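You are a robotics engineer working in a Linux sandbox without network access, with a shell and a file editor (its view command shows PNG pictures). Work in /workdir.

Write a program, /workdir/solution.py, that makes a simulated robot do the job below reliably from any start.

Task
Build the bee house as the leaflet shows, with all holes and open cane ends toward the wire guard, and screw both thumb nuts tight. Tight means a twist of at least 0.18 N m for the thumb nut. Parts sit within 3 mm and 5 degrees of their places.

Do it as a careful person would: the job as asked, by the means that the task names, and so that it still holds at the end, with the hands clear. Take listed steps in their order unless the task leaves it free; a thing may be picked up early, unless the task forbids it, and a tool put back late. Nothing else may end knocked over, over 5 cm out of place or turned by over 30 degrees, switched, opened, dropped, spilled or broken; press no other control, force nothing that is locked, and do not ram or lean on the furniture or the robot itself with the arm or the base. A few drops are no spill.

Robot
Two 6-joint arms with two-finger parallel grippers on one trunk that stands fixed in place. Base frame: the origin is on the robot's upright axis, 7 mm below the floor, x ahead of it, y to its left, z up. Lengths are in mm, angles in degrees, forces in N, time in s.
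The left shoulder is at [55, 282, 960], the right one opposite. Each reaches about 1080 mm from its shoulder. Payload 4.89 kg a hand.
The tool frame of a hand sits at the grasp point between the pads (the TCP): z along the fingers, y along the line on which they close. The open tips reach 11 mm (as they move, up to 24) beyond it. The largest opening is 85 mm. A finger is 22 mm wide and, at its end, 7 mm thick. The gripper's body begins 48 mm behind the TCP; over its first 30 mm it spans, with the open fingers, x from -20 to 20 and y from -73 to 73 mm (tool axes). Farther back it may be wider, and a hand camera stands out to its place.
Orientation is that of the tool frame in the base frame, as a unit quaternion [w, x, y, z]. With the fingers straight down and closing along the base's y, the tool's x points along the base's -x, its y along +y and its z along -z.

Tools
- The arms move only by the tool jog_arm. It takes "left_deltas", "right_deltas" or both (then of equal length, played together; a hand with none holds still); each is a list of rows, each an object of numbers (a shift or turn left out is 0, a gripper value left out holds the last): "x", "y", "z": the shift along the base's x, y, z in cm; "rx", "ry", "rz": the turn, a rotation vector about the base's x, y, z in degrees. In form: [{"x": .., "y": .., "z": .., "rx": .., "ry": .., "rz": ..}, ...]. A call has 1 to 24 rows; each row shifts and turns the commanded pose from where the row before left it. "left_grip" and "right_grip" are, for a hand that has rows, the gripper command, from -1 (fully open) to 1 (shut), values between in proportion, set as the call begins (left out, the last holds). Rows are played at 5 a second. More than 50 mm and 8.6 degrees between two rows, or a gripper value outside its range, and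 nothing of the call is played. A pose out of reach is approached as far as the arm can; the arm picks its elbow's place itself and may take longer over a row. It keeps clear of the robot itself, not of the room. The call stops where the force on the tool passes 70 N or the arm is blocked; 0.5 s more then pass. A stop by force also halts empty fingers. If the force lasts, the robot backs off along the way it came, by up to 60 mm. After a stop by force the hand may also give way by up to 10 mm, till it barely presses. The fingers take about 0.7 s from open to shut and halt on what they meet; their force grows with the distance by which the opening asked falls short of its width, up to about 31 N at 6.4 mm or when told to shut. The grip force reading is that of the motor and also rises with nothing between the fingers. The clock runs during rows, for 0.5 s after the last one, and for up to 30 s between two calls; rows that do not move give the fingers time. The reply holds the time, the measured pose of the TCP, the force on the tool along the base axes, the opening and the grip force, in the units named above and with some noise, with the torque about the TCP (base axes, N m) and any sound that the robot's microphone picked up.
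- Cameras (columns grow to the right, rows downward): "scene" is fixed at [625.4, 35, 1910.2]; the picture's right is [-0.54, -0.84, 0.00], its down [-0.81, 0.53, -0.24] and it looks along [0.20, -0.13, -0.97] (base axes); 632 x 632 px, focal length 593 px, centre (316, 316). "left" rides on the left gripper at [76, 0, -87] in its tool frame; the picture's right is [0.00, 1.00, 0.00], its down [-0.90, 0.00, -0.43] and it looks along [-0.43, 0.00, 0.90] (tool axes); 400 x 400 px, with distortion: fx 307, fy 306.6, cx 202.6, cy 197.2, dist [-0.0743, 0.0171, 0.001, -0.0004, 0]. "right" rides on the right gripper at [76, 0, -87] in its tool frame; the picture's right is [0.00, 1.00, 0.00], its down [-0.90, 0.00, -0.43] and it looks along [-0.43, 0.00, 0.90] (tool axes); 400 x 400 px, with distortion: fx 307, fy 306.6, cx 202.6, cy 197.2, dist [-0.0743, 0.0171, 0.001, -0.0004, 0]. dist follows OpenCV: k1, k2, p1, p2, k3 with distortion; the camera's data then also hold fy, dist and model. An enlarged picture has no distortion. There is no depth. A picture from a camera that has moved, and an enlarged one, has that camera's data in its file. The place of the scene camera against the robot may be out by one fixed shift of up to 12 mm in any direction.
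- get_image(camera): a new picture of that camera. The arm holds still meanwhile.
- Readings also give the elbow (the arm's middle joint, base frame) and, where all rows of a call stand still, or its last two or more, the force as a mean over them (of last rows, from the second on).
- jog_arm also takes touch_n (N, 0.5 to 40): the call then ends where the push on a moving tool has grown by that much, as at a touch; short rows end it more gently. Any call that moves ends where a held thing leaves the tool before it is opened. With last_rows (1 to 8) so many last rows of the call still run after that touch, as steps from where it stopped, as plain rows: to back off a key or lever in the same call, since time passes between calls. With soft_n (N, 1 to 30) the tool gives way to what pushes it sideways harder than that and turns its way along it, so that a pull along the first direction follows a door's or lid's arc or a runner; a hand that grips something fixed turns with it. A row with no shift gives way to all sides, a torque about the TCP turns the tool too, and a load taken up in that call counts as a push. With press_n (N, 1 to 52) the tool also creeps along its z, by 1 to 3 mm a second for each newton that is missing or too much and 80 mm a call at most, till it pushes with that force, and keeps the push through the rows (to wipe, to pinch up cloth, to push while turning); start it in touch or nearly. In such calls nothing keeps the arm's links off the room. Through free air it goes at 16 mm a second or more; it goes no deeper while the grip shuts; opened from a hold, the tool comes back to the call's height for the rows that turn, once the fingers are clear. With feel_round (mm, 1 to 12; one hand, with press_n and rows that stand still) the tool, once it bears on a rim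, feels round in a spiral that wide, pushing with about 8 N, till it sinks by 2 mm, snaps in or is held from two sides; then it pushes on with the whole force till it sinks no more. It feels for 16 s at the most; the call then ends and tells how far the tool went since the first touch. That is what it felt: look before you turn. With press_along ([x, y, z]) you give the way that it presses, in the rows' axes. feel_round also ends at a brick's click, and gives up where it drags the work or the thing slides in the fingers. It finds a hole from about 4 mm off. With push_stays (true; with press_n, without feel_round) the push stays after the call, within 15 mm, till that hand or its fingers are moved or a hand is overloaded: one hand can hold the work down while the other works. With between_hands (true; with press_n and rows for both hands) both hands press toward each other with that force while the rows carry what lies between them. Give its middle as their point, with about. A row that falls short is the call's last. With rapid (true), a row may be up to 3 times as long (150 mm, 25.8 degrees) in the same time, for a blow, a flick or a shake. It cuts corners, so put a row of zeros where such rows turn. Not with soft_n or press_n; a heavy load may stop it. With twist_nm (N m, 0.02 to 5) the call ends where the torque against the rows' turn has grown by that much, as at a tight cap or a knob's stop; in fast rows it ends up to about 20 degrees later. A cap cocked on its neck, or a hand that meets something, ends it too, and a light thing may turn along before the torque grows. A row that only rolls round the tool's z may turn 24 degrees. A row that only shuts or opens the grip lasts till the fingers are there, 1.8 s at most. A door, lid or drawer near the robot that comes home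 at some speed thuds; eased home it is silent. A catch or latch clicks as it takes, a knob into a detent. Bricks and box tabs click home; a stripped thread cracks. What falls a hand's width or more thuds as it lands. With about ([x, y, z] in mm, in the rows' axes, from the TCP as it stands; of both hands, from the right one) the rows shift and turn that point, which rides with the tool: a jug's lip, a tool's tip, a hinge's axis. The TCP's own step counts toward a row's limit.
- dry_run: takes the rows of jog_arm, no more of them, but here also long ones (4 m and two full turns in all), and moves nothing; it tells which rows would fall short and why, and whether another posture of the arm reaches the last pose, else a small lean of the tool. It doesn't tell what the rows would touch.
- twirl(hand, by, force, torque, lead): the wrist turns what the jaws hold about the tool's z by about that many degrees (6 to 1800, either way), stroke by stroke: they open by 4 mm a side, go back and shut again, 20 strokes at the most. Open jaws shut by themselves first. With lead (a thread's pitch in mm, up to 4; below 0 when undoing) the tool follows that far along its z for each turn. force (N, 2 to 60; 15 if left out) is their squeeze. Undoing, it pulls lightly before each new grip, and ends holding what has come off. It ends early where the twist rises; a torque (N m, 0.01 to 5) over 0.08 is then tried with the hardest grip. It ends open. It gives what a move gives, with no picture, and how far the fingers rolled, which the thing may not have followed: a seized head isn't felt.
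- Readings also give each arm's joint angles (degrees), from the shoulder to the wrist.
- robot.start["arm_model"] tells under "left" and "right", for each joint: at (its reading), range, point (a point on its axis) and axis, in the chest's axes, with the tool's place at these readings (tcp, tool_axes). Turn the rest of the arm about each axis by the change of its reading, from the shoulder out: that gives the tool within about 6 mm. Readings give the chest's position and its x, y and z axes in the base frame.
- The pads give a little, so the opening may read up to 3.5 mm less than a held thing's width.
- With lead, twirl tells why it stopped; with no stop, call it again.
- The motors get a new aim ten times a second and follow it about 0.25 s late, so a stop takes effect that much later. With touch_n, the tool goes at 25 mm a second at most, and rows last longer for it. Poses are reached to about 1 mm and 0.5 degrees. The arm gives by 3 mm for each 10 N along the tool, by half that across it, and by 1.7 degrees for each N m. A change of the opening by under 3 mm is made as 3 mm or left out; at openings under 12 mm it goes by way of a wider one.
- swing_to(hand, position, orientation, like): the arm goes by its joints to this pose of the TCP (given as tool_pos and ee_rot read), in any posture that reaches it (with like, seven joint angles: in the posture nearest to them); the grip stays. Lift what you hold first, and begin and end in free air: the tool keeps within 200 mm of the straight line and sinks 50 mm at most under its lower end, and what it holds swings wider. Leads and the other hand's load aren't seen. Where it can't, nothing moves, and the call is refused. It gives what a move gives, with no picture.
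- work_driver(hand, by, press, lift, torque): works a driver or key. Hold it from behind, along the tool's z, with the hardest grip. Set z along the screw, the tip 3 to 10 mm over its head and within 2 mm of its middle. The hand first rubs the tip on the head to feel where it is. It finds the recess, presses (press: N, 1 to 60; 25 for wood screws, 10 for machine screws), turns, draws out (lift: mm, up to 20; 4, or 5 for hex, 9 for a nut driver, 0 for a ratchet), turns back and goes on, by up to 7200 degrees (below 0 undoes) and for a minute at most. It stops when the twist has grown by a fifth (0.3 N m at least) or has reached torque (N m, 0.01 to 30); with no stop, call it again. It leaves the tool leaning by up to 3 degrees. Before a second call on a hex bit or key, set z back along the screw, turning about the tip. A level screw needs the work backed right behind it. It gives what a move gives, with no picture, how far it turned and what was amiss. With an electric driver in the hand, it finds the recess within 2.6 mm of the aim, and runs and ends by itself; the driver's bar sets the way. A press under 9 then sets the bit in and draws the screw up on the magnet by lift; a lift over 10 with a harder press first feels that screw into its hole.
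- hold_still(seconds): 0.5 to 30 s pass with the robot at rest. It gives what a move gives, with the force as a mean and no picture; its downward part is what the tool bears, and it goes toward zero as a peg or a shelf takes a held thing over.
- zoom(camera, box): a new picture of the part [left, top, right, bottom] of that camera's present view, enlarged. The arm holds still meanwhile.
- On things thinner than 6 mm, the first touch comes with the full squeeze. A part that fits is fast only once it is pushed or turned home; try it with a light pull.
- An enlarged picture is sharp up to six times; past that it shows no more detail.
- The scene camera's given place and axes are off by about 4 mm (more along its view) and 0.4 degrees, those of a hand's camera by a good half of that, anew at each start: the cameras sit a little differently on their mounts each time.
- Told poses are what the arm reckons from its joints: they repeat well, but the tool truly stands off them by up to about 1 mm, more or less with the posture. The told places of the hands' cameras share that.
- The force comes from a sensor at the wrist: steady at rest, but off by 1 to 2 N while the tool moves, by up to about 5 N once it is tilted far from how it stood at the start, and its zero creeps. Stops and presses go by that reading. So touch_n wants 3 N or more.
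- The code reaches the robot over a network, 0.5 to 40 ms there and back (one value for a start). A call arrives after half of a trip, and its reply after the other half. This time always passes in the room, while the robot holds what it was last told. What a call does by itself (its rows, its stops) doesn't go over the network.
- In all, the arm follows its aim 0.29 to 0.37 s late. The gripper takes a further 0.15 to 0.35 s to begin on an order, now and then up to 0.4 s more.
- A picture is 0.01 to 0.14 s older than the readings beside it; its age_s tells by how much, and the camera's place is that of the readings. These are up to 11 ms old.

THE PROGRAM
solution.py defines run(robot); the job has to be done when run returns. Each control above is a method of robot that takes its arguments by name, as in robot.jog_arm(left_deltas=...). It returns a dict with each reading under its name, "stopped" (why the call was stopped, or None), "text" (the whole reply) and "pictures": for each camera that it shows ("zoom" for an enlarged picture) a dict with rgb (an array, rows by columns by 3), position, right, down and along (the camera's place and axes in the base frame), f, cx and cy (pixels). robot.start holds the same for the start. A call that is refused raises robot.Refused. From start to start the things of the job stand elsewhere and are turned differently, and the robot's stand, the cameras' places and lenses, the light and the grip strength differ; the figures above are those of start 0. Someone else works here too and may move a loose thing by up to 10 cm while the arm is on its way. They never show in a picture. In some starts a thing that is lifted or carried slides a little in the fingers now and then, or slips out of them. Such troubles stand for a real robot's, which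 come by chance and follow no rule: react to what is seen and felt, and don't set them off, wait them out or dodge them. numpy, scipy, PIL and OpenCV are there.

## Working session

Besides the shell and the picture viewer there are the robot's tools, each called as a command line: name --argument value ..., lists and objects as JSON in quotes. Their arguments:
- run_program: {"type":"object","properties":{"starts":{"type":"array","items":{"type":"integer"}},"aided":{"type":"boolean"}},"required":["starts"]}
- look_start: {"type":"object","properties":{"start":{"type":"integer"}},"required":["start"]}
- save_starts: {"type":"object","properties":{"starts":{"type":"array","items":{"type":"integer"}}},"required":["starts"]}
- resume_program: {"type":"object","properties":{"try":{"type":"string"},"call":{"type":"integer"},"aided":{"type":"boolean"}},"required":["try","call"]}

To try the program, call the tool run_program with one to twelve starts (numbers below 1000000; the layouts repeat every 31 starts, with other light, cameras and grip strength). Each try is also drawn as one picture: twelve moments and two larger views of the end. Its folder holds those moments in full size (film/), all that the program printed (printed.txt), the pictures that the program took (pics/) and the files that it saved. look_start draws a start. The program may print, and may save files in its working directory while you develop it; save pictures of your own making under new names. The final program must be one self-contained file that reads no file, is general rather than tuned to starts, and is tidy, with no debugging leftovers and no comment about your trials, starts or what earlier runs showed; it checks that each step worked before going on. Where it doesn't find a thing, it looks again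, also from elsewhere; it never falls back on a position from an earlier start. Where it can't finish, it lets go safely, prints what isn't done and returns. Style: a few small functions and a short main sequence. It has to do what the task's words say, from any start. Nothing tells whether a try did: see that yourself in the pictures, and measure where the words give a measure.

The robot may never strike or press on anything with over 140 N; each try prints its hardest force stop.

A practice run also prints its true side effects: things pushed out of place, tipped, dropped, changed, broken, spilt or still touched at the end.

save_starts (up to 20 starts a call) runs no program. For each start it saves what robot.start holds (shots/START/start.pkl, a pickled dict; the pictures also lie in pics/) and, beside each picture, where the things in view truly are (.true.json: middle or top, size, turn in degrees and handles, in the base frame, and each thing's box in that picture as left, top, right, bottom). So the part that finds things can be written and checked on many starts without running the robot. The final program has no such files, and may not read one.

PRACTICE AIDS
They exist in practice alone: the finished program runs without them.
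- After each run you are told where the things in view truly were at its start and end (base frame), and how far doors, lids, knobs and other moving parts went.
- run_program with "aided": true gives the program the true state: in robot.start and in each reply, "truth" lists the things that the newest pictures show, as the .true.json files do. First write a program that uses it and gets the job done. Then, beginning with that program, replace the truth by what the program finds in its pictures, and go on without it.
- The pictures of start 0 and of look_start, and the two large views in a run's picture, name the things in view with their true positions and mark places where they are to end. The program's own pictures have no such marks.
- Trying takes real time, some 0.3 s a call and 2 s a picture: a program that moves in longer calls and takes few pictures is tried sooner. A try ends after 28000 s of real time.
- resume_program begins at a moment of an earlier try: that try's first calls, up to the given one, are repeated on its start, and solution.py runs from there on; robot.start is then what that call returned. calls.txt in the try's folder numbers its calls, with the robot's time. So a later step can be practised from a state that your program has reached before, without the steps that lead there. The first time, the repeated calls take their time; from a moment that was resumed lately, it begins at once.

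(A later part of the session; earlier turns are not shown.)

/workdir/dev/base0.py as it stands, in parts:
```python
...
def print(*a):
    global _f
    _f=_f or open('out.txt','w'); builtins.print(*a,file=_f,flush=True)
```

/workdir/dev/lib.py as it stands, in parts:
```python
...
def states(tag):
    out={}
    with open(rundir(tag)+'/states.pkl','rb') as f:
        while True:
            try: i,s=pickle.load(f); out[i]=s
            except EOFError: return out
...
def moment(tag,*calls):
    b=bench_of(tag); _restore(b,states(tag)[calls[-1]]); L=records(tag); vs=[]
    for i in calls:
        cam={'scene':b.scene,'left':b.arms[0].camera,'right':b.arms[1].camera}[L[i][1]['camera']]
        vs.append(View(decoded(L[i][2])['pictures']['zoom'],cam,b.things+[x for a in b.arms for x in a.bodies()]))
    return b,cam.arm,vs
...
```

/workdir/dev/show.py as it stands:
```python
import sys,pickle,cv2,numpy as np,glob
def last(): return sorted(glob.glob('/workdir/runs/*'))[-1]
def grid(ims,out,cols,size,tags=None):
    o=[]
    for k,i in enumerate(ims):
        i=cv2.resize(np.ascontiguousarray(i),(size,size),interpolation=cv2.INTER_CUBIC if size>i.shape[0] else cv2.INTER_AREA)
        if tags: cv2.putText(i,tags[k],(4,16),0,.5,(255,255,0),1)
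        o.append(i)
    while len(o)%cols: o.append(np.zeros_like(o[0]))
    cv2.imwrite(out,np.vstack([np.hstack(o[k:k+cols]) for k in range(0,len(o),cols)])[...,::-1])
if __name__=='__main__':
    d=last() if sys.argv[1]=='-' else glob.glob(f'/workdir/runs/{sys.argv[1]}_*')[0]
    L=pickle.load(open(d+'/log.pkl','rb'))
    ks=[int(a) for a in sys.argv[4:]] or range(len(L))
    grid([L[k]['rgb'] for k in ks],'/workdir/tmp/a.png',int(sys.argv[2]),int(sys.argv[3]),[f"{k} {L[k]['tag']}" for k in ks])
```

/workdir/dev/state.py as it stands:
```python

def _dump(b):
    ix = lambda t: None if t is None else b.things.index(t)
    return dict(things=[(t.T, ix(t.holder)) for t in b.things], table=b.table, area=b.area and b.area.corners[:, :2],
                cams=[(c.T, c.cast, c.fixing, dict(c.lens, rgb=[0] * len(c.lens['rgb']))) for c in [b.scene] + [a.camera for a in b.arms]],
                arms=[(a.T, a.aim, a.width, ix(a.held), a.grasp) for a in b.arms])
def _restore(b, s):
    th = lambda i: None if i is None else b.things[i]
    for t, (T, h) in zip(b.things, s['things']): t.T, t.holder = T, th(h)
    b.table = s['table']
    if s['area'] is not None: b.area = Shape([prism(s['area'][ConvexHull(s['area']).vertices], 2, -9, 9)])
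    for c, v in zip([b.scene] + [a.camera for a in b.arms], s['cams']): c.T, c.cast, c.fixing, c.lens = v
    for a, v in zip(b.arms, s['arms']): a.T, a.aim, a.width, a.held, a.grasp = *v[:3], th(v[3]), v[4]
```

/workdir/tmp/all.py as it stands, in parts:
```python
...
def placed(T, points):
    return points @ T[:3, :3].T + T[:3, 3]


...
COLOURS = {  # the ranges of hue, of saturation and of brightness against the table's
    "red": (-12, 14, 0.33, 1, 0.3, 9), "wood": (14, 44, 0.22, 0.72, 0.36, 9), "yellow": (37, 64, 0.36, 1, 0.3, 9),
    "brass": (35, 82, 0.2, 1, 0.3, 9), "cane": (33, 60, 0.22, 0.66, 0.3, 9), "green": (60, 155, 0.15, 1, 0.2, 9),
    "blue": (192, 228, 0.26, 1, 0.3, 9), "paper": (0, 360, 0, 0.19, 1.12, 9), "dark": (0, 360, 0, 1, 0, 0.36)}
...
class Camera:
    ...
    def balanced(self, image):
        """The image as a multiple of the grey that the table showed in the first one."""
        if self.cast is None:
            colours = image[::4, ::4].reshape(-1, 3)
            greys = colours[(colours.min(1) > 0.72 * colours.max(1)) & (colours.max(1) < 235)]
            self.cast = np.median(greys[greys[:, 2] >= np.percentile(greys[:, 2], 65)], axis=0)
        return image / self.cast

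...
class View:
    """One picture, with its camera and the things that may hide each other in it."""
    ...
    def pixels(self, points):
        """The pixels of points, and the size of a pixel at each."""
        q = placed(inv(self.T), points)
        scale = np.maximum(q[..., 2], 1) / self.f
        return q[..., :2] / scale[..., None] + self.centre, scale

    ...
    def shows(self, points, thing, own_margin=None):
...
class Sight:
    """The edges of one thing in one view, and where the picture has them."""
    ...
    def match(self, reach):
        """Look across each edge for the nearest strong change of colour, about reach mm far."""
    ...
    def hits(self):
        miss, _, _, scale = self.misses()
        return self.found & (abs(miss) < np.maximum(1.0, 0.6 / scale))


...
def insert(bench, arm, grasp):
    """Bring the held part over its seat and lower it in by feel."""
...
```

View /workdir/tmp/a.png

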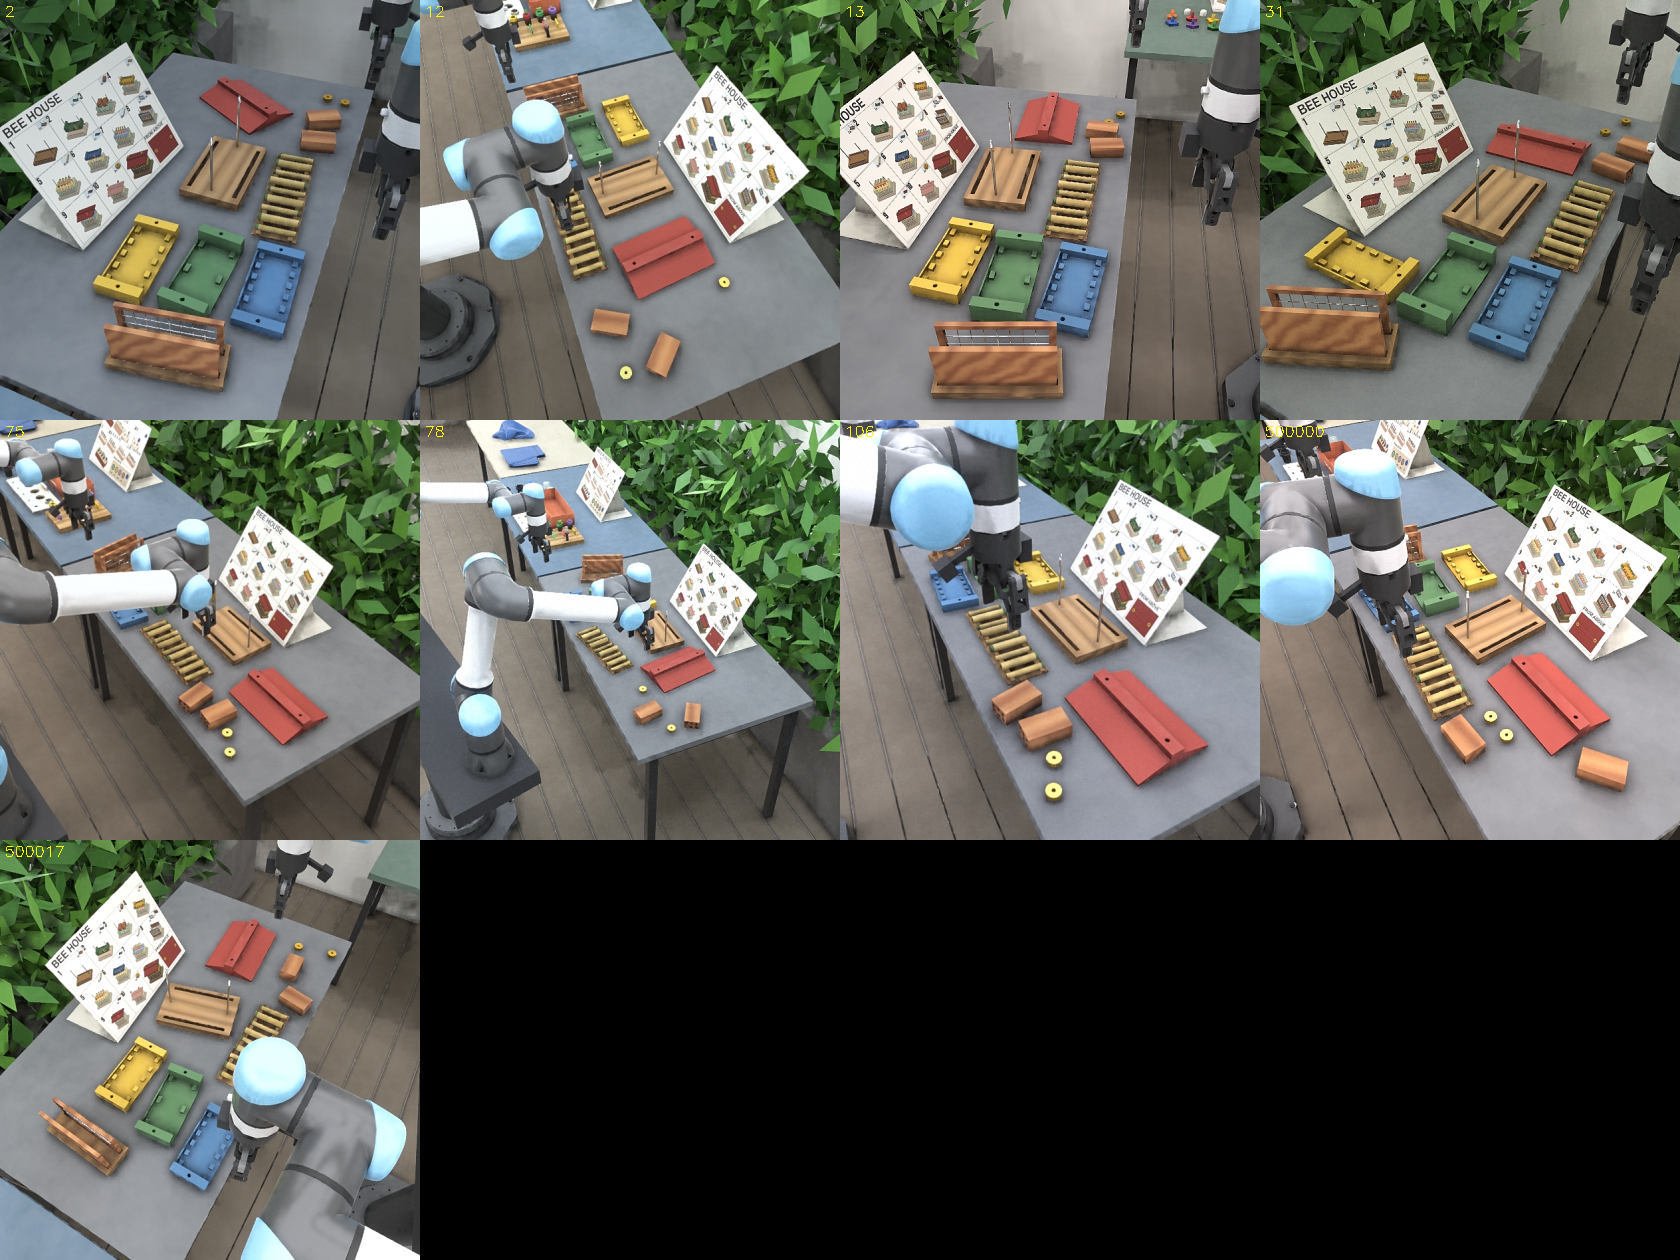

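```bash
cd /workdir && export OMP_NUM_THREADS=1 && cat > tmp/c.py <<'E'
import sys,os; sys.path.insert(0,'dev')
from lib import *
View.edge_distances=lambda s:None
D={}
for s in (62,64,65,69,73,74,63,76):
    tag=f'015:{s}'
    for c in sorted(states(tag))[22::2]:
        b,arm,(v,)=moment(tag,c)
        hsv=cv2.cvtColor(v.camera.balanced(v.image),cv2.COLOR_RGB2HSV)
        for t in b.things[1:]:
            if t.kind=='holder': continue
            P=placed(t.T,t.spots); sh=v.shows(P,t,-.5)
            if sh.sum()<4: continue
            si=Sight(v,t)
            if len(si.edges)<30: continue
            si.match(.8)
            if si.hits().mean()<.75: continue
            u,w=(v.pixels(P[sh])[0]+.5).astype(int).T
            for col,h,m,raw in zip(t.colours[sh],hsv[w,u],v.masks[t.colours[sh],w,u],v.image[w,u].max(1)): D.setdefault((t.kind,list(COLOURS)[col]),[]).append([*h,m,raw])
for k,a in sorted(D.items()):
    a=np.array(a); bad=a[a[:,3]==0]; h0,h1,s0,s1,v0,v1=COLOURS[k[1]]
    print(k,len(a),'miss %.2f'%(len(bad)/len(a)),COLOURS[k[1]],end=' ')
    if len(bad)>5:
        h=(bad[:,0]+40)%360-40
        print('h< %.2f h> %.2f s< %.2f s> %.2f v< %.2f clip %.2f'%((h<h0).mean(),(h>h1).mean(),(bad[:,1]<s0).mean(),(bad[:,1]>s1).mean(),(bad[:,2]<v0).mean(),(bad[:,4]>245).mean()),'\n     ',np.percentile((a[:,0]+40)%360-40,(2,10,90,98)).round(),np.percentile(a[:,1],(2,10,90,98)),np.percentile(a[:,2],(2,10,90,98)))
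    else: print()
E
python tmp/c.py
```

```text
('block', 'dark') 264 miss 0.23 (0, 360, 0, 1, 0, 0.36) h< 0.00 h> 0.00 s< 0.00 s> 0.00 v< 0.00 clip 0.00 
      [ 6. 15. 33. 40.] [0.03 0.08 0.59 0.72] [0.07 0.11 0.63 1.01]
('block', 'wood') 617 miss 0.04 (14, 44, 0.22, 0.72, 0.36, 9) h< 0.04 h> 0.00 s< 0.42 s> 0.00 v< 1.00 clip 0.00 
      [20. 21. 27. 32.] [0.34 0.43 0.53 0.56] [0.25 0.58 1.59 1.82]
('cane', 'cane') 13927 miss 0.12 (33, 60, 0.22, 0.66, 0.3, 9) h< 0.05 h> 0.29 s< 0.87 s> 0.07 v< 0.05 clip 0.01 
      [ 36.  39.  50. 149.] [0.07 0.21 0.52 0.62] [0.42 0.7  1.62 1.73]
('cane', 'green') 2348 miss 0.22 (60, 155, 0.15, 1, 0.2, 9) h< 0.62 h> 0.22 s< 0.16 s> 0.00 v< 0.10 clip 0.01 
      [ 42.  53. 138. 191.] [0.14 0.17 0.36 0.46] [0.18 0.43 1.06 1.27]
('floor', 'wood') 520 miss 0.01 (14, 44, 0.22, 0.72, 0.36, 9) h< 0.29 h> 0.71 s< 1.00 s> 0.00 v< 0.00 clip 0.00 
      [27. 28. 31. 34.] [0.38 0.41 0.46 0.48] [0.72 0.86 1.39 1.54]
('nut', 'brass') 272 miss 0.01 (35, 82, 0.2, 1, 0.3, 9) 
('panel', 'wood') 393 miss 0.05 (14, 44, 0.22, 0.72, 0.36, 9) h< 0.37 h> 0.42 s< 0.84 s> 0.00 v< 0.00 clip 0.05 
      [15. 20. 27. 39.] [0.14 0.37 0.52 0.55] [0.43 0.63 1.52 1.62]
('roof', 'red') 357 miss 0.01 (-12, 14, 0.33, 1, 0.3, 9) 
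('tray', 'blue') 557 miss 0.08 (192, 228, 0.26, 1, 0.3, 9) h< 0.64 h> 0.00 s< 0.78 s> 0.00 v< 0.04 clip 0.09 
      [ 44. 206. 211. 213.] [0.11 0.33 0.43 0.44] [0.47 0.64 1.49 1.58]
('tray', 'green') 246 miss 0.00 (60, 155, 0.15, 1, 0.2, 9) 
('tray', 'yellow') 223 miss 0.03 (37, 64, 0.36, 1, 0.3, 9) h< 0.00 h> 0.00 s< 1.00 s> 0.00 v< 0.00 clip 0.00 
      [41. 42. 55. 58.] [0.34 0.43 0.64 0.66] [1.03 1.37 1.73 1.79]
```

```bash
cd /workdir && ls -la . src dev tmp | head -150 && wc -l src/* dev/*.py
```

```text
.:
total 112
drwxr-xr-x  10 agent agent  4096 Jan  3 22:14 .
drwxr-xr-x  22 root  root   4096 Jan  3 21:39 ..
drwxr-xr-x   2 agent agent  4096 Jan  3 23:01 __pycache__
drwxr-xr-x   2 agent agent  4096 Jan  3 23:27 dev
drwxr-xr-x   2 agent agent  4096 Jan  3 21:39 pics
drwxr-xr-x  42 agent agent  4096 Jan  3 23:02 runs
drwxr-xr-x 102 agent agent  4096 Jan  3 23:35 shots
-rw-r--r--   1 agent agent 69806 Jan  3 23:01 solution.py
drwxr-xr-x   2 agent agent  4096 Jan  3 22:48 src
drwxr-xr-x   3 agent agent  4096 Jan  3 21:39 start0
drwxr-xr-x   2 agent agent  4096 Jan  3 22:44 tmp

dev:
total 72
drwxr-xr-x  2 agent agent  4096 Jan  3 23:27 .
drwxr-xr-x 10 agent agent  4096 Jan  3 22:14 ..
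-rw-r--r--  1 agent agent  3247 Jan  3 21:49 base0.py
-rwxr-xr-x  1 agent agent   252 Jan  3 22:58 build.sh
-rw-r--r--  1 agent agent  1024 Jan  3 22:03 coarse.py
-rw-r--r--  1 agent agent 10061 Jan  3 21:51 dims.py
-rw-r--r--  1 agent agent   825 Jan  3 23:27 ev.py
-rw-r--r--  1 agent agent  5190 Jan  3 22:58 lib.py
-rw-r--r--  1 agent agent  1084 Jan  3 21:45 mont.py
-rw-r--r--  1 agent agent   423 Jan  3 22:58 pics.py
-rw-r--r--  1 agent agent   875 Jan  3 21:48 show.py
-rw-r--r--  1 agent agent   904 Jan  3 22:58 state.py
-rw-r--r--  1 agent agent   618 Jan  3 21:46 tile.py
-rw-r--r--  1 agent agent  1386 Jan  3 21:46 tr.py
-rw-r--r--  1 agent agent  1514 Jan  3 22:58 wrap.py

src:
total 92
drwxr-xr-x  2 agent agent  4096 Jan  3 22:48 .
drwxr-xr-x 10 agent agent  4096 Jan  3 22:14 ..
-rw-r--r--  1 agent agent  5924 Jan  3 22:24 10_geometry.py
-rw-r--r--  1 agent agent  6988 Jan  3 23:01 20_kit.py
-rw-r--r--  1 agent agent 14663 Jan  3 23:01 30_vision.py
-rw-r--r--  1 agent agent  8479 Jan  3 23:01 40_arm.py
-rw-r--r--  1 agent agent  6146 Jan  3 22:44 50_bench.py
-rw-r--r--  1 agent agent  5374 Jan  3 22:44 55_survey.py
-rw-r--r--  1 agent agent  8632 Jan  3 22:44 60_plan.py
-rw-r--r--  1 agent agent 11182 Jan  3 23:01 70_skills.py

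tmp:
total 39536
drwxr-xr-x  2 agent agent    4096 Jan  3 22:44 .
drwxr-xr-x 10 agent agent    4096 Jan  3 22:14 ..
-rw-r--r--  1 agent agent 2702957 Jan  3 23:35 a.png
-rw-r--r--  1 agent agent   67388 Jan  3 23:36 all.py
-rw-r--r--  1 agent agent 2087623 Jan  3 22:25 b.png
-rw-r--r--  1 agent agent    1381 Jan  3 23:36 c.py
-rw-r--r--  1 agent agent    3378 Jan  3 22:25 cal.py
-rw-r--r--  1 agent agent  269077 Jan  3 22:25 cal31.pkl
-rw-r--r--  1 agent agent  148561 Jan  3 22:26 cal32.pkl
-rw-r--r--  1 agent agent  363745 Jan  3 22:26 cal33.pkl
-rw-r--r--  1 agent agent  302998 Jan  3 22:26 cal34.pkl
-rw-r--r--  1 agent agent  257360 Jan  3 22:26 cal35.pkl
-rw-r--r--  1 agent agent  239497 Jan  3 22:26 cal36.pkl
-rw-r--r--  1 agent agent  308303 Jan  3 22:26 cal37.pkl
-rw-r--r--  1 agent agent  251446 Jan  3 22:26 cal38.pkl
-rw-r--r--  1 agent agent  276004 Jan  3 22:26 cal39.pkl
-rw-r--r--  1 agent agent  278141 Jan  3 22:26 cal40.pkl
-rw-r--r--  1 agent agent  279874 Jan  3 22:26 cal41.pkl
-rw-r--r--  1 agent agent  302663 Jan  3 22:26 cal42.pkl
-rw-r--r--  1 agent agent    3996 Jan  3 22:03 coarse0.pkl
-rw-r--r--  1 agent agent  850790 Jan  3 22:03 coarse0.png
-rw-r--r--  1 agent agent    3996 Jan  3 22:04 coarse1.pkl
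-rw-r--r--  1 agent agent  761740 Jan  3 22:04 coarse1.png
-rw-r--r--  1 agent agent    3837 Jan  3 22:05 coarse10.pkl
-rw-r--r--  1 agent agent  803103 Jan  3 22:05 coarse10.png
-rw-r--r--  1 agent agent    3996 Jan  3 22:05 coarse11.pkl
-rw-r--r--  1 agent agent  796086 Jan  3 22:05 coarse11.png
-rw-r--r--  1 agent agent    2247 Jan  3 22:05 coarse12.pkl
-rw-r--r--  1 agent agent  814296 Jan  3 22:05 coarse12.png
-rw-r--r--  1 agent agent    3996 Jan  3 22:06 coarse13.pkl
-rw-r--r--  1 agent agent  823565 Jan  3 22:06 coarse13.png
-rw-r--r--  1 agent agent    3678 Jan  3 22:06 coarse14.pkl
-rw-r--r--  1 agent agent  796443 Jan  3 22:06 coarse14.png
-rw-r--r--  1 agent agent    3996 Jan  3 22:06 coarse15.pkl
-rw-r--r--  1 agent agent  818966 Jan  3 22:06 coarse15.png
-rw-r--r--  1 agent agent    3996 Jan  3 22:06 coarse16.pkl
-rw-r--r--  1 agent agent  816355 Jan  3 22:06 coarse16.png
-rw-r--r--  1 agent agent    3996 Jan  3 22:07 coarse17.pkl
-rw-r--r--  1 agent agent  817123 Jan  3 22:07 coarse17.png
-rw-r--r--  1 agent agent    2247 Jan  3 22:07 coarse18.pkl
-rw-r--r--  1 agent agent  807230 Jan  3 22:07 coarse18.png
-rw-r--r--  1 agent agent    3678 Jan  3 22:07 coarse19.pkl
-rw-r--r--  1 agent agent  798486 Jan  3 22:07 coarse19.png
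-rw-r--r--  1 agent agent    3996 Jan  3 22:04 coarse2.pkl
-rw-r--r--  1 agent agent  821630 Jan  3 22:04 coarse2.png
-rw-r--r--  1 agent agent    3996 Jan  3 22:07 coarse20.pkl
-rw-r--r--  1 agent agent  886138 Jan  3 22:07 coarse20.png
-rw-r--r--  1 agent agent    3837 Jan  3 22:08 coarse21.pkl
-rw-r--r--  1 agent agent  839262 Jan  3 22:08 coarse21.png
-rw-r--r--  1 agent agent    3996 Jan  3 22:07 coarse22.pkl
-rw-r--r--  1 agent agent  902782 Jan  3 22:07 coarse22.png
-rw-r--r--  1 agent agent    3996 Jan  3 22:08 coarse23.pkl
-rw-r--r--  1 agent agent  841438 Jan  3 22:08 coarse23.png
-rw-r--r--  1 agent agent    3996 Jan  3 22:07 coarse24.pkl
-rw-r--r--  1 agent agent  845181 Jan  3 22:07 coarse24.png
-rw-r--r--  1 agent agent    3996 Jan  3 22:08 coarse25.pkl
-rw-r--r--  1 agent agent  758422 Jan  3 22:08 coarse25.png
-rw-r--r--  1 agent agent    3996 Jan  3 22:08 coarse26.pkl
-rw-r--r--  1 agent agent  807009 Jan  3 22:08 coarse26.png
-rw-r--r--  1 agent agent    3837 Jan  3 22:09 coarse27.pkl
-rw-r--r--  1 agent agent  847574 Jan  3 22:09 coarse27.png
-rw-r--r--  1 agent agent    3837 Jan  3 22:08 coarse28.pkl
-rw-r--r--  1 agent agent  758860 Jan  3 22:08 coarse28.png
-rw-r--r--  1 agent agent    3996 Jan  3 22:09 coarse29.pkl
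-rw-r--r--  1 agent agent  822229 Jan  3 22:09 coarse29.png
-rw-r--r--  1 agent agent    3678 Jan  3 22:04 coarse3.pkl
-rw-r--r--  1 agent agent  835370 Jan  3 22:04 coarse3.png
-rw-r--r--  1 agent agent    3837 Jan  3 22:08 coarse30.pkl
-rw-r--r--  1 agent agent  770236 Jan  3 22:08 coarse30.png
-rw-r--r--  1 agent agent    3996 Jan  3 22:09 coarse31.pkl
-rw-r--r--  1 agent agent  920856 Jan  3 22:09 coarse31.png
-rw-r--r--  1 agent agent    3996 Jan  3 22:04 coarse4.pkl
-rw-r--r--  1 agent agent  813106 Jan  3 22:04 coarse4.png
-rw-r--r--  1 agent agent    3996 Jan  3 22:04 coarse5.pkl
-rw-r--r--  1 agent agent  779749 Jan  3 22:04 coarse5.png
-rw-r--r--  1 agent agent    2247 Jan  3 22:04 coarse6.pkl
-rw-r--r--  1 agent agent  874037 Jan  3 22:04 coarse6.png
-rw-r--r--  1 agent agent    3996 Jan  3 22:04 coarse7.pkl
-rw-r--r--  1 agent agent  814423 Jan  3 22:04 coarse7.png
-rw-r--r--  1 agent agent    3996 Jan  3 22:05 coarse8.pkl
-rw-r--r--  1 agent agent  799011 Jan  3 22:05 coarse8.png
-rw-r--r--  1 agent agent    3996 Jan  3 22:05 coarse9.pkl
-rw-r--r--  1 agent agent  832406 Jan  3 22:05 coarse9.png
-rw-r--r--  1 agent agent     395 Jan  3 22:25 cstat.py
-rw-r--r--  1 agent agent    8679 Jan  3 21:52 dims.pkl
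-rw-r--r--  1 agent agent    1269 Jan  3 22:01 g.py
-rw-r--r--  1 agent agent 2909684 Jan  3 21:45 m0.png
-rw-r--r--  1 agent agent 2869815 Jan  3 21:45 m1.png
-rw-r--r--  1 agent agent     491 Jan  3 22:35 o1
-rw-r--r--  1 agent agent     492 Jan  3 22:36 o2
-rw-r--r--  1 agent agent    1821 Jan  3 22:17 probe1.py
-rw-r--r--  1 agent agent    2618 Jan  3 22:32 probe2.py
-rw-r--r--  1 agent agent    1617 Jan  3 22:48 s0.txt
-rw-r--r--  1 agent agent    1463 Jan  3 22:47 s1.txt
-rw-r--r--  1 agent agent    2071 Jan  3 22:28 study.py
-rw-r--r--  1 agent agent    1609 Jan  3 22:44 study2.py
  155 src/10_geometry.py
  130 src/20_kit.py
  287 src/30_vision.py
  164 src/40_arm.py
  112 src/50_bench.py
  100 src/55_survey.py
  154 src/60_plan.py
  233 src/70_skills.py
   60 dev/base0.py
   15 dev/coarse.py
  152 dev/dims.py
   11 dev/ev.py
  101 dev/lib.py
   21 dev/mont.py
    7 dev/pics.py
   15 dev/show.py
   13 dev/state.py
   12 dev/tile.py
   21 dev/tr.py
   34 dev/wrap.py
 1797 total
```

```bash
cd /workdir && cat src/10_geometry.py src/20_kit.py
```

```text
"""Builds the bee house of the leaflet and screws its two thumb nuts tight.

Every part is known by its shape.  The shapes are fitted to the edges in the pictures, which
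gives the places of the parts and the errors of the cameras' mounts.  For each step of the
leaflet a grasp is chosen that is within reach and clear of everything else; the part is then
picked, measured in the hand, lowered by feel and looked at in its place.

Lengths are in mm, angles in degrees, forces in N; poses are 4 x 4 matrices in the base frame.
"""
from functools import lru_cache
from itertools import product

import cv2
import numpy as np
from numpy.linalg import inv, norm
from scipy.spatial import ConvexHull
from scipy.spatial.transform import Rotation


class Trouble(Exception):
    """A step did not work out."""


# ------------------------------------------------------------------------------------ geometry

SIDES = (-1, 1)
UP = np.array([0.0, 0.0, 1.0])


def unit(v):
    return v / (norm(v, axis=-1, keepdims=True) + 1e-12)


def shift(x=0.0, y=0.0, z=0.0):
    T = np.eye(4)
    T[:3, 3] = x, y, z
    return T


def turn(x=0.0, y=0.0, z=0.0):
    T = np.eye(4)
    T[:3, :3] = cv2.Rodrigues(np.radians([float(x), float(y), float(z)]))[0]
    return T


def turn_of(T):
    return Rotation.from_matrix(T[:3, :3]).as_rotvec(degrees=True)


def placed(T, points):
    return points @ T[:3, :3].T + T[:3, 3]


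def moved(T, step):
    """T after a step [shift, turn] in base axes about its own origin."""
    return shift(*(T[:3, 3] + step[:3])) @ turn(*step[3:]) @ shift(*-T[:3, 3]) @ T


def step_between(A, B):
    return np.r_[B[:3, 3] - A[:3, 3], turn_of(B @ inv(A))]


def bearing(v):
    return np.degrees(np.arctan2(v[1], v[0]))


def wrapped(angle):
    return (angle + 180) % 360 - 180


def prism(outline, axis, low, high):
    return np.vstack([np.insert(np.array(outline, float), axis, end, axis=1) for end in (low, high)])


def box(x0, x1, y0, y1, z0, z1):
    return prism([(x0, y0), (x1, y0), (x1, y1), (x0, y1)], 2, z0, z1)


def ring(centre, radius, axis=2, count=20):
    a = np.arange(count) * 2 * np.pi / count
    return np.insert(radius * np.c_[np.cos(a), np.sin(a)], axis, 0, axis=1) + centre


def along(starts, ends, spacing=3.0):
    """Points on straight lines, each with the direction of its line."""
    counts = np.maximum(1, np.round(norm(ends - starts, axis=1) / spacing)).astype(int)
    line = np.repeat(np.arange(len(counts)), counts)
    part = np.concatenate([(np.arange(n) + 0.5) / n for n in counts])[:, None]
    return np.c_[starts[line] + part * (ends - starts)[line], unit(ends - starts)[line]]


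def around(loop):
    return along(loop, np.roll(loop, 1, axis=0))


def prism_edges(corners):
    low, high = np.split(corners, 2)
    return np.vstack([around(low), around(high), along(low, high)])


class Shape:
    """A rigid body made of convex prisms and of cylinders (end, other end, radius).

    marks are closed outlines on its faces, such as the rims of holes."""

    def __init__(self, prisms=(), cylinders=(), marks=()):
        self.cylinders = [(np.array(a, float), np.array(b, float), r) for a, b, r in cylinders]
        drums = [np.vstack([ring(end, r, np.argmax(abs(b - a)), 12) for end in (a, b)]) for a, b, r in self.cylinders]
        rims = [ring(end, 1.01 * r, np.argmax(abs(b - a))) for a, b, r in self.cylinders for end in (a, b)]
        solids = [*prisms, *drums]
        faces = [np.unique(ConvexHull(corners).equations.round(5), axis=0) for corners in solids]
        self.solids = [(f[:, :3].astype("f4"), f[:, 3:].astype("f4")) for f in faces]
        self.corners = np.vstack(solids)
        self.corners = self.corners[ConvexHull(self.corners).vertices]
        self.low, self.high = self.corners.min(0), self.corners.max(0)
        self.middle = (self.low + self.high) / 2
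        self.radius = norm(self.corners - self.middle, axis=1).max()
        self.wire = np.vstack([prism_edges(corners)[:, :3] for corners in solids])
        self.edges = np.vstack([self.outer(prism_edges(p)) for p in prisms] + [around(m) for m in [*marks, *rims]])

    def distance(self, points):
        """How far points are outside the body at least; below 0 inside."""
        columns = points.T.astype("f4")
        return np.min([(normals @ columns + offsets).max(0) for normals, offsets in self.solids], axis=0)

    def outer(self, edges):
        """Those edge points at which the whole body has a corner that juts out."""
        a = np.arange(24)[:, None, None] * np.pi / 12
        u = unit(np.cross(edges[:, 3:], [0.31, 0.57, 0.76]))
        probes = edges[:, :3] + 0.2 * (u * np.cos(a) + np.cross(edges[:, 3:], u) * np.sin(a))
        return edges[(self.distance(probes.reshape(-1, 3)).reshape(24, -1) < 0).sum(0) < 11]

    def hides(self, points, eye, margin):
        """Which points the body, grown by margin, hides from the eye."""
        hidden, columns = np.zeros(len(points), bool), points.T.astype("f4")
        for normals, offsets in self.solids:
            here, there = normals @ columns + offsets - margin, normals @ eye[:, None].astype("f4") + offsets - margin
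            part = here / np.where(here == there, 1e-6, here - there)
            enters = np.where(here > 0, np.where(there > 0, 2, part), 0).max(0)
            hidden |= (there > 0).any() & (enters < np.where((here <= 0) & (there > 0), part, 1).min(0))
        return hidden

    def contours(self, eye):
        """The edge points [place, direction], with the sides that cylinders show to the eye."""
        edges = [self.edges]
        for a, b, r in self.cylinders:
            side = r * unit(np.cross(b - a, eye - a))
            edges.append(along(np.array([a + side, a - side]), np.array([b + side, b - side]), 2.0))
        return np.vstack(edges)

    def outline(self, eye):
        edges = self.contours(eye)
        return edges[~self.hides(edges[:, :3], eye, -0.1)]


# ------------------------------------------------------------------------------------- the kit
# A part's frame is that of the finished house: x along the ridge, y toward the back panel, z up.
# Its origin is in the middle of the underside; that of a cane is in the middle of its axis.

ROD_X, ROD_TOP = 91.0, 177.6
FLOOR_TOP, SLOT_Y, SLOT_BOTTOM = 24.0, 58.0, 12.0
ROOF_TOP, NUT_TOP, PANEL_TOP, RACK_PITCH = 42.0, 15.3, 110.4, 33.0
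COLOURS = {  # the ranges of hue, of saturation and of brightness against the table's
    "red": (-12, 14, 0.33, 1, 0.3, 9), "wood": (14, 44, 0.22, 0.72, 0.36, 9), "yellow": (37, 64, 0.36, 1, 0.3, 9),
    "brass": (35, 82, 0.2, 1, 0.3, 9), "cane": (33, 60, 0.22, 0.66, 0.3, 9), "green": (60, 155, 0.15, 1, 0.2, 9),
    "blue": (192, 228, 0.26, 1, 0.3, 9), "paper": (0, 360, 0, 0.19, 1.12, 9), "dark": (0, 360, 0, 1, 0, 0.36)}


def spots(colour, xs, ys, zs):
    return [(colour, point) for point in product(xs, ys, zs)]


class Thing:
    """A shape with spots of known colour on it, and its pose T: under the robot till found."""

    def __init__(self, name, kind, shape, coloured, twin=()):
        self.name, self.kind, self.shape, self.T = name, kind, shape, np.eye(4)
        self.colours = np.array([list(COLOURS).index(colour) for colour, _ in coloured], int)
        self.spots = np.array([point for _, point in coloured], float)
        self.twins = [np.eye(4), *twin]
        self.seat = self.holder = None

    @property
    def middle(self):
        return placed(self.T, self.shape.middle)


def pegs(end, centres, gaps, top):
    starts, ends = np.r_[-end, centres + gaps / 2], np.r_[centres - gaps / 2, end]
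    return [box(x0, x1, 31 * s, 41 * s, 0, top) for x0, x1 in zip(starts, ends) for s in SIDES]


def make_floor():
    slots = [box(-95.7, 95.7, s * SLOT_Y - 5.1, s * SLOT_Y + 5.1, FLOOR_TOP, 0)[:4] for s in SIDES]
    rods = [((s * ROD_X, 0, FLOOR_TOP - 5), (s * ROD_X, 0, ROD_TOP - 1), 3.0) for s in SIDES]
    shape = Shape([box(-115, 115, -75, 75, 0, FLOOR_TOP)], rods, slots)
    coloured = spots("wood", (-108, -70, -25, 25, 70, 108), (-69, -40, -14, 14, 40, 69), [FLOOR_TOP])
    return Thing("floor", "floor", shape, coloured, [turn(z=180)])


def make_tray(colour, height, count, pitch, width, peg_top):
    nests = (np.arange(count) - (count - 1) / 2) * pitch
    solids = [box(-102, 102, -50, 50, 0, 8), box(-90, 90, 46.5, 50, 0, 17), *pegs(80, nests, width + 1.2, peg_top)]
    solids += [box(80 * s, 102 * s, -50, 50, 0, height) for s in SIDES]
    shape = Shape(solids, marks=[ring((s * ROD_X, 0, height), 3.95) for s in SIDES])
    coloured = spots(colour, (-94, 94), (-43, -25, 25, 43), [height]) + spots(colour, (-50, 0, 50), (-15, 15), [8])
    tray = Thing(f"{colour} tray", "tray", shape, coloured)
    tray.nests = nests
    return tray


def make_block():
    holes = [ring((x, -45, z), 3.8, 1, 12) for x, z in product((-16, 0, 16), (9.5, 24.5))]
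    coloured = spots("wood", (-20, 0, 20), (-39, -13, 13, 39), (0, 34)) + spots("wood", (-26, 26), (-35, 0, 35), (12, 22))
    coloured += spots("dark", (-16, 0, 16), [-45], (9.5, 24.5)) + spots("wood", (-16, 0, 16), [45], (9.5, 24.5))
    return Thing("drilled block", "block", Shape([box(-26, 26, -45, 45, 0, 34)], marks=holes), coloured)


def make_cane(name, radius):
    bore = ring((0, -45, 0), radius - 2, 1)[np.r_[1:10, 8:1:-1]]
    shape = Shape(cylinders=[((0, -45, 0), (0, 39, 0), radius), ((0, 39, 0), (0, 45, 0), radius)], marks=[bore])
    bands = [("cane", y) for y in (-41, -20, 0, 18, 35)] + [("green", 42)]
    return Thing(name, "cane", shape, [(c, point) for c, y in bands for point in ring((0, y, 0), radius, 1, 12)])


def make_panel(name, open_frame):
    solids, wires = [box(-95, 95, -4.5, 4.5, 0, PANEL_TOP)], []
    if open_frame:
        solids = [box(-95, 95, -4.5, 4.5, *z) for z in ((0, 16), (100.4, PANEL_TOP))]
        solids += [box(83 * s, 95 * s, -4.5, 4.5, 0, PANEL_TOP) for s in SIDES]
        wires = [np.array([(-80, 0, z), (80, 0, z)]) for z in (37.5, 58.5, 79.5)]
    coloured = spots("wood", (-85, -45, 0, 45, 85), [0], (0, PANEL_TOP)) + spots("wood", (-89, 89), (-4.5, 4.5), (30, 55, 80))
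    coloured += spots("wood", (-60, 0, 60), (-4.5, 4.5), (6, 104))
    return Thing(name, "panel", Shape(solids, marks=wires), coloured, [turn(z=180)])


def make_roof():
    solids = [prism([(-85, 0), (85, 0), (85, 7), (15, 28), (-15, 28), (-85, 7)], 0, -120, 120),
              box(-120, 120, -15, 15, 0, ROOF_TOP)]
    shape = Shape(solids, marks=[ring((s * ROD_X, 0, ROOF_TOP), 3.9) for s in SIDES])
    xs = (-112, -60, 0, 60, 112)
    coloured = spots("red", xs, (-78, 78), (0, 9.2)) + spots("red", xs, [0], (0, ROOF_TOP))
    return Thing("roof", "roof", shape, coloured, [turn(z=180)])


def make_nut():
    shape = Shape(cylinders=[((0, 0, 5.3), (0, 0, NUT_TOP), 13.85), ((0, 0, 0), (0, 0, 5.3), 7.5)],
                  marks=[ring((0, 0, z), 4.0) for z in (0, NUT_TOP)])
    coloured = [("brass", point) for z in (5.3, NUT_TOP) for point in ring((0, 0, z), 10, 2, 8)]
    return Thing("thumb nut", "nut", shape, coloured, [turn(z=yaw) for yaw in range(30, 360, 30)])


def make_rack():
    solids = [box(-151, 151, -50, 50, 0, 6), *pegs(152, np.arange(-4, 5) * 33.0, 19.5, 11)]
    coloured = spots("wood", np.linspace(-145, 145, 11), (-44, 44), [6]) + spots("cane", np.arange(-4, 5) * 33, (-25, 25), [15])
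    return Thing("cane rack", "holder", Shape(solids), coloured, [turn(z=180)])


def make_stand():
    coloured = spots("wood", (-100, -50, 0, 50, 100), (-35, 35), [20]) + spots("wood", (-80, 0, 80), (-22, 22), [114])
    return Thing("panel stand", "holder", Shape([box(-105, 105, -40, 40, 0, 20)]), coloured, [turn(z=180)])


def make_leaflet():
    sheet = [("paper", (x, 0.5 * s, 0.866 * s)) for x, s in product((-204, -100, 0, 100, 204), (5, 100, 200, 294))]
    return Thing("leaflet", "holder", Shape([prism([(0, 0), (150, 260), (150, 0)], 0, -210, 210)]), sheet)


def make_parts():
    """The parts in the leaflet's order, each with its seat on the floor."""
    layers = [(make_tray("green", 44, 2, 72, 52, 17), [make_block() for _ in range(2)]),
              (make_tray("yellow", 30, 4, 35, 18, 15.5), [make_cane("thick cane", 9.0) for _ in range(4)]),
              (make_tray("blue", 25, 5, 29, 13, 14.5), [make_cane("thin cane", 6.5) for _ in range(5)])]
    seats, height = [], FLOOR_TOP
    for tray, fillers in layers:
        seats.append((tray, shift(z=height)))
        seats += [(filler, shift(x, 0, height + 8 - filler.shape.low[2])) for filler, x in zip(fillers, tray.nests)]
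        height += tray.shape.high[2]
    seats += [(make_panel("wire guard", True), shift(0, -SLOT_Y, SLOT_BOTTOM)),
              (make_panel("back panel", False), shift(0, SLOT_Y, SLOT_BOTTOM)), (make_roof(), shift(z=height))]
    seats += [(make_nut(), shift(s * ROD_X, 0, height + ROOF_TOP)) for s in SIDES]
    for part, seat in seats:
        part.seat = seat
    return [part for part, _ in seats]
```

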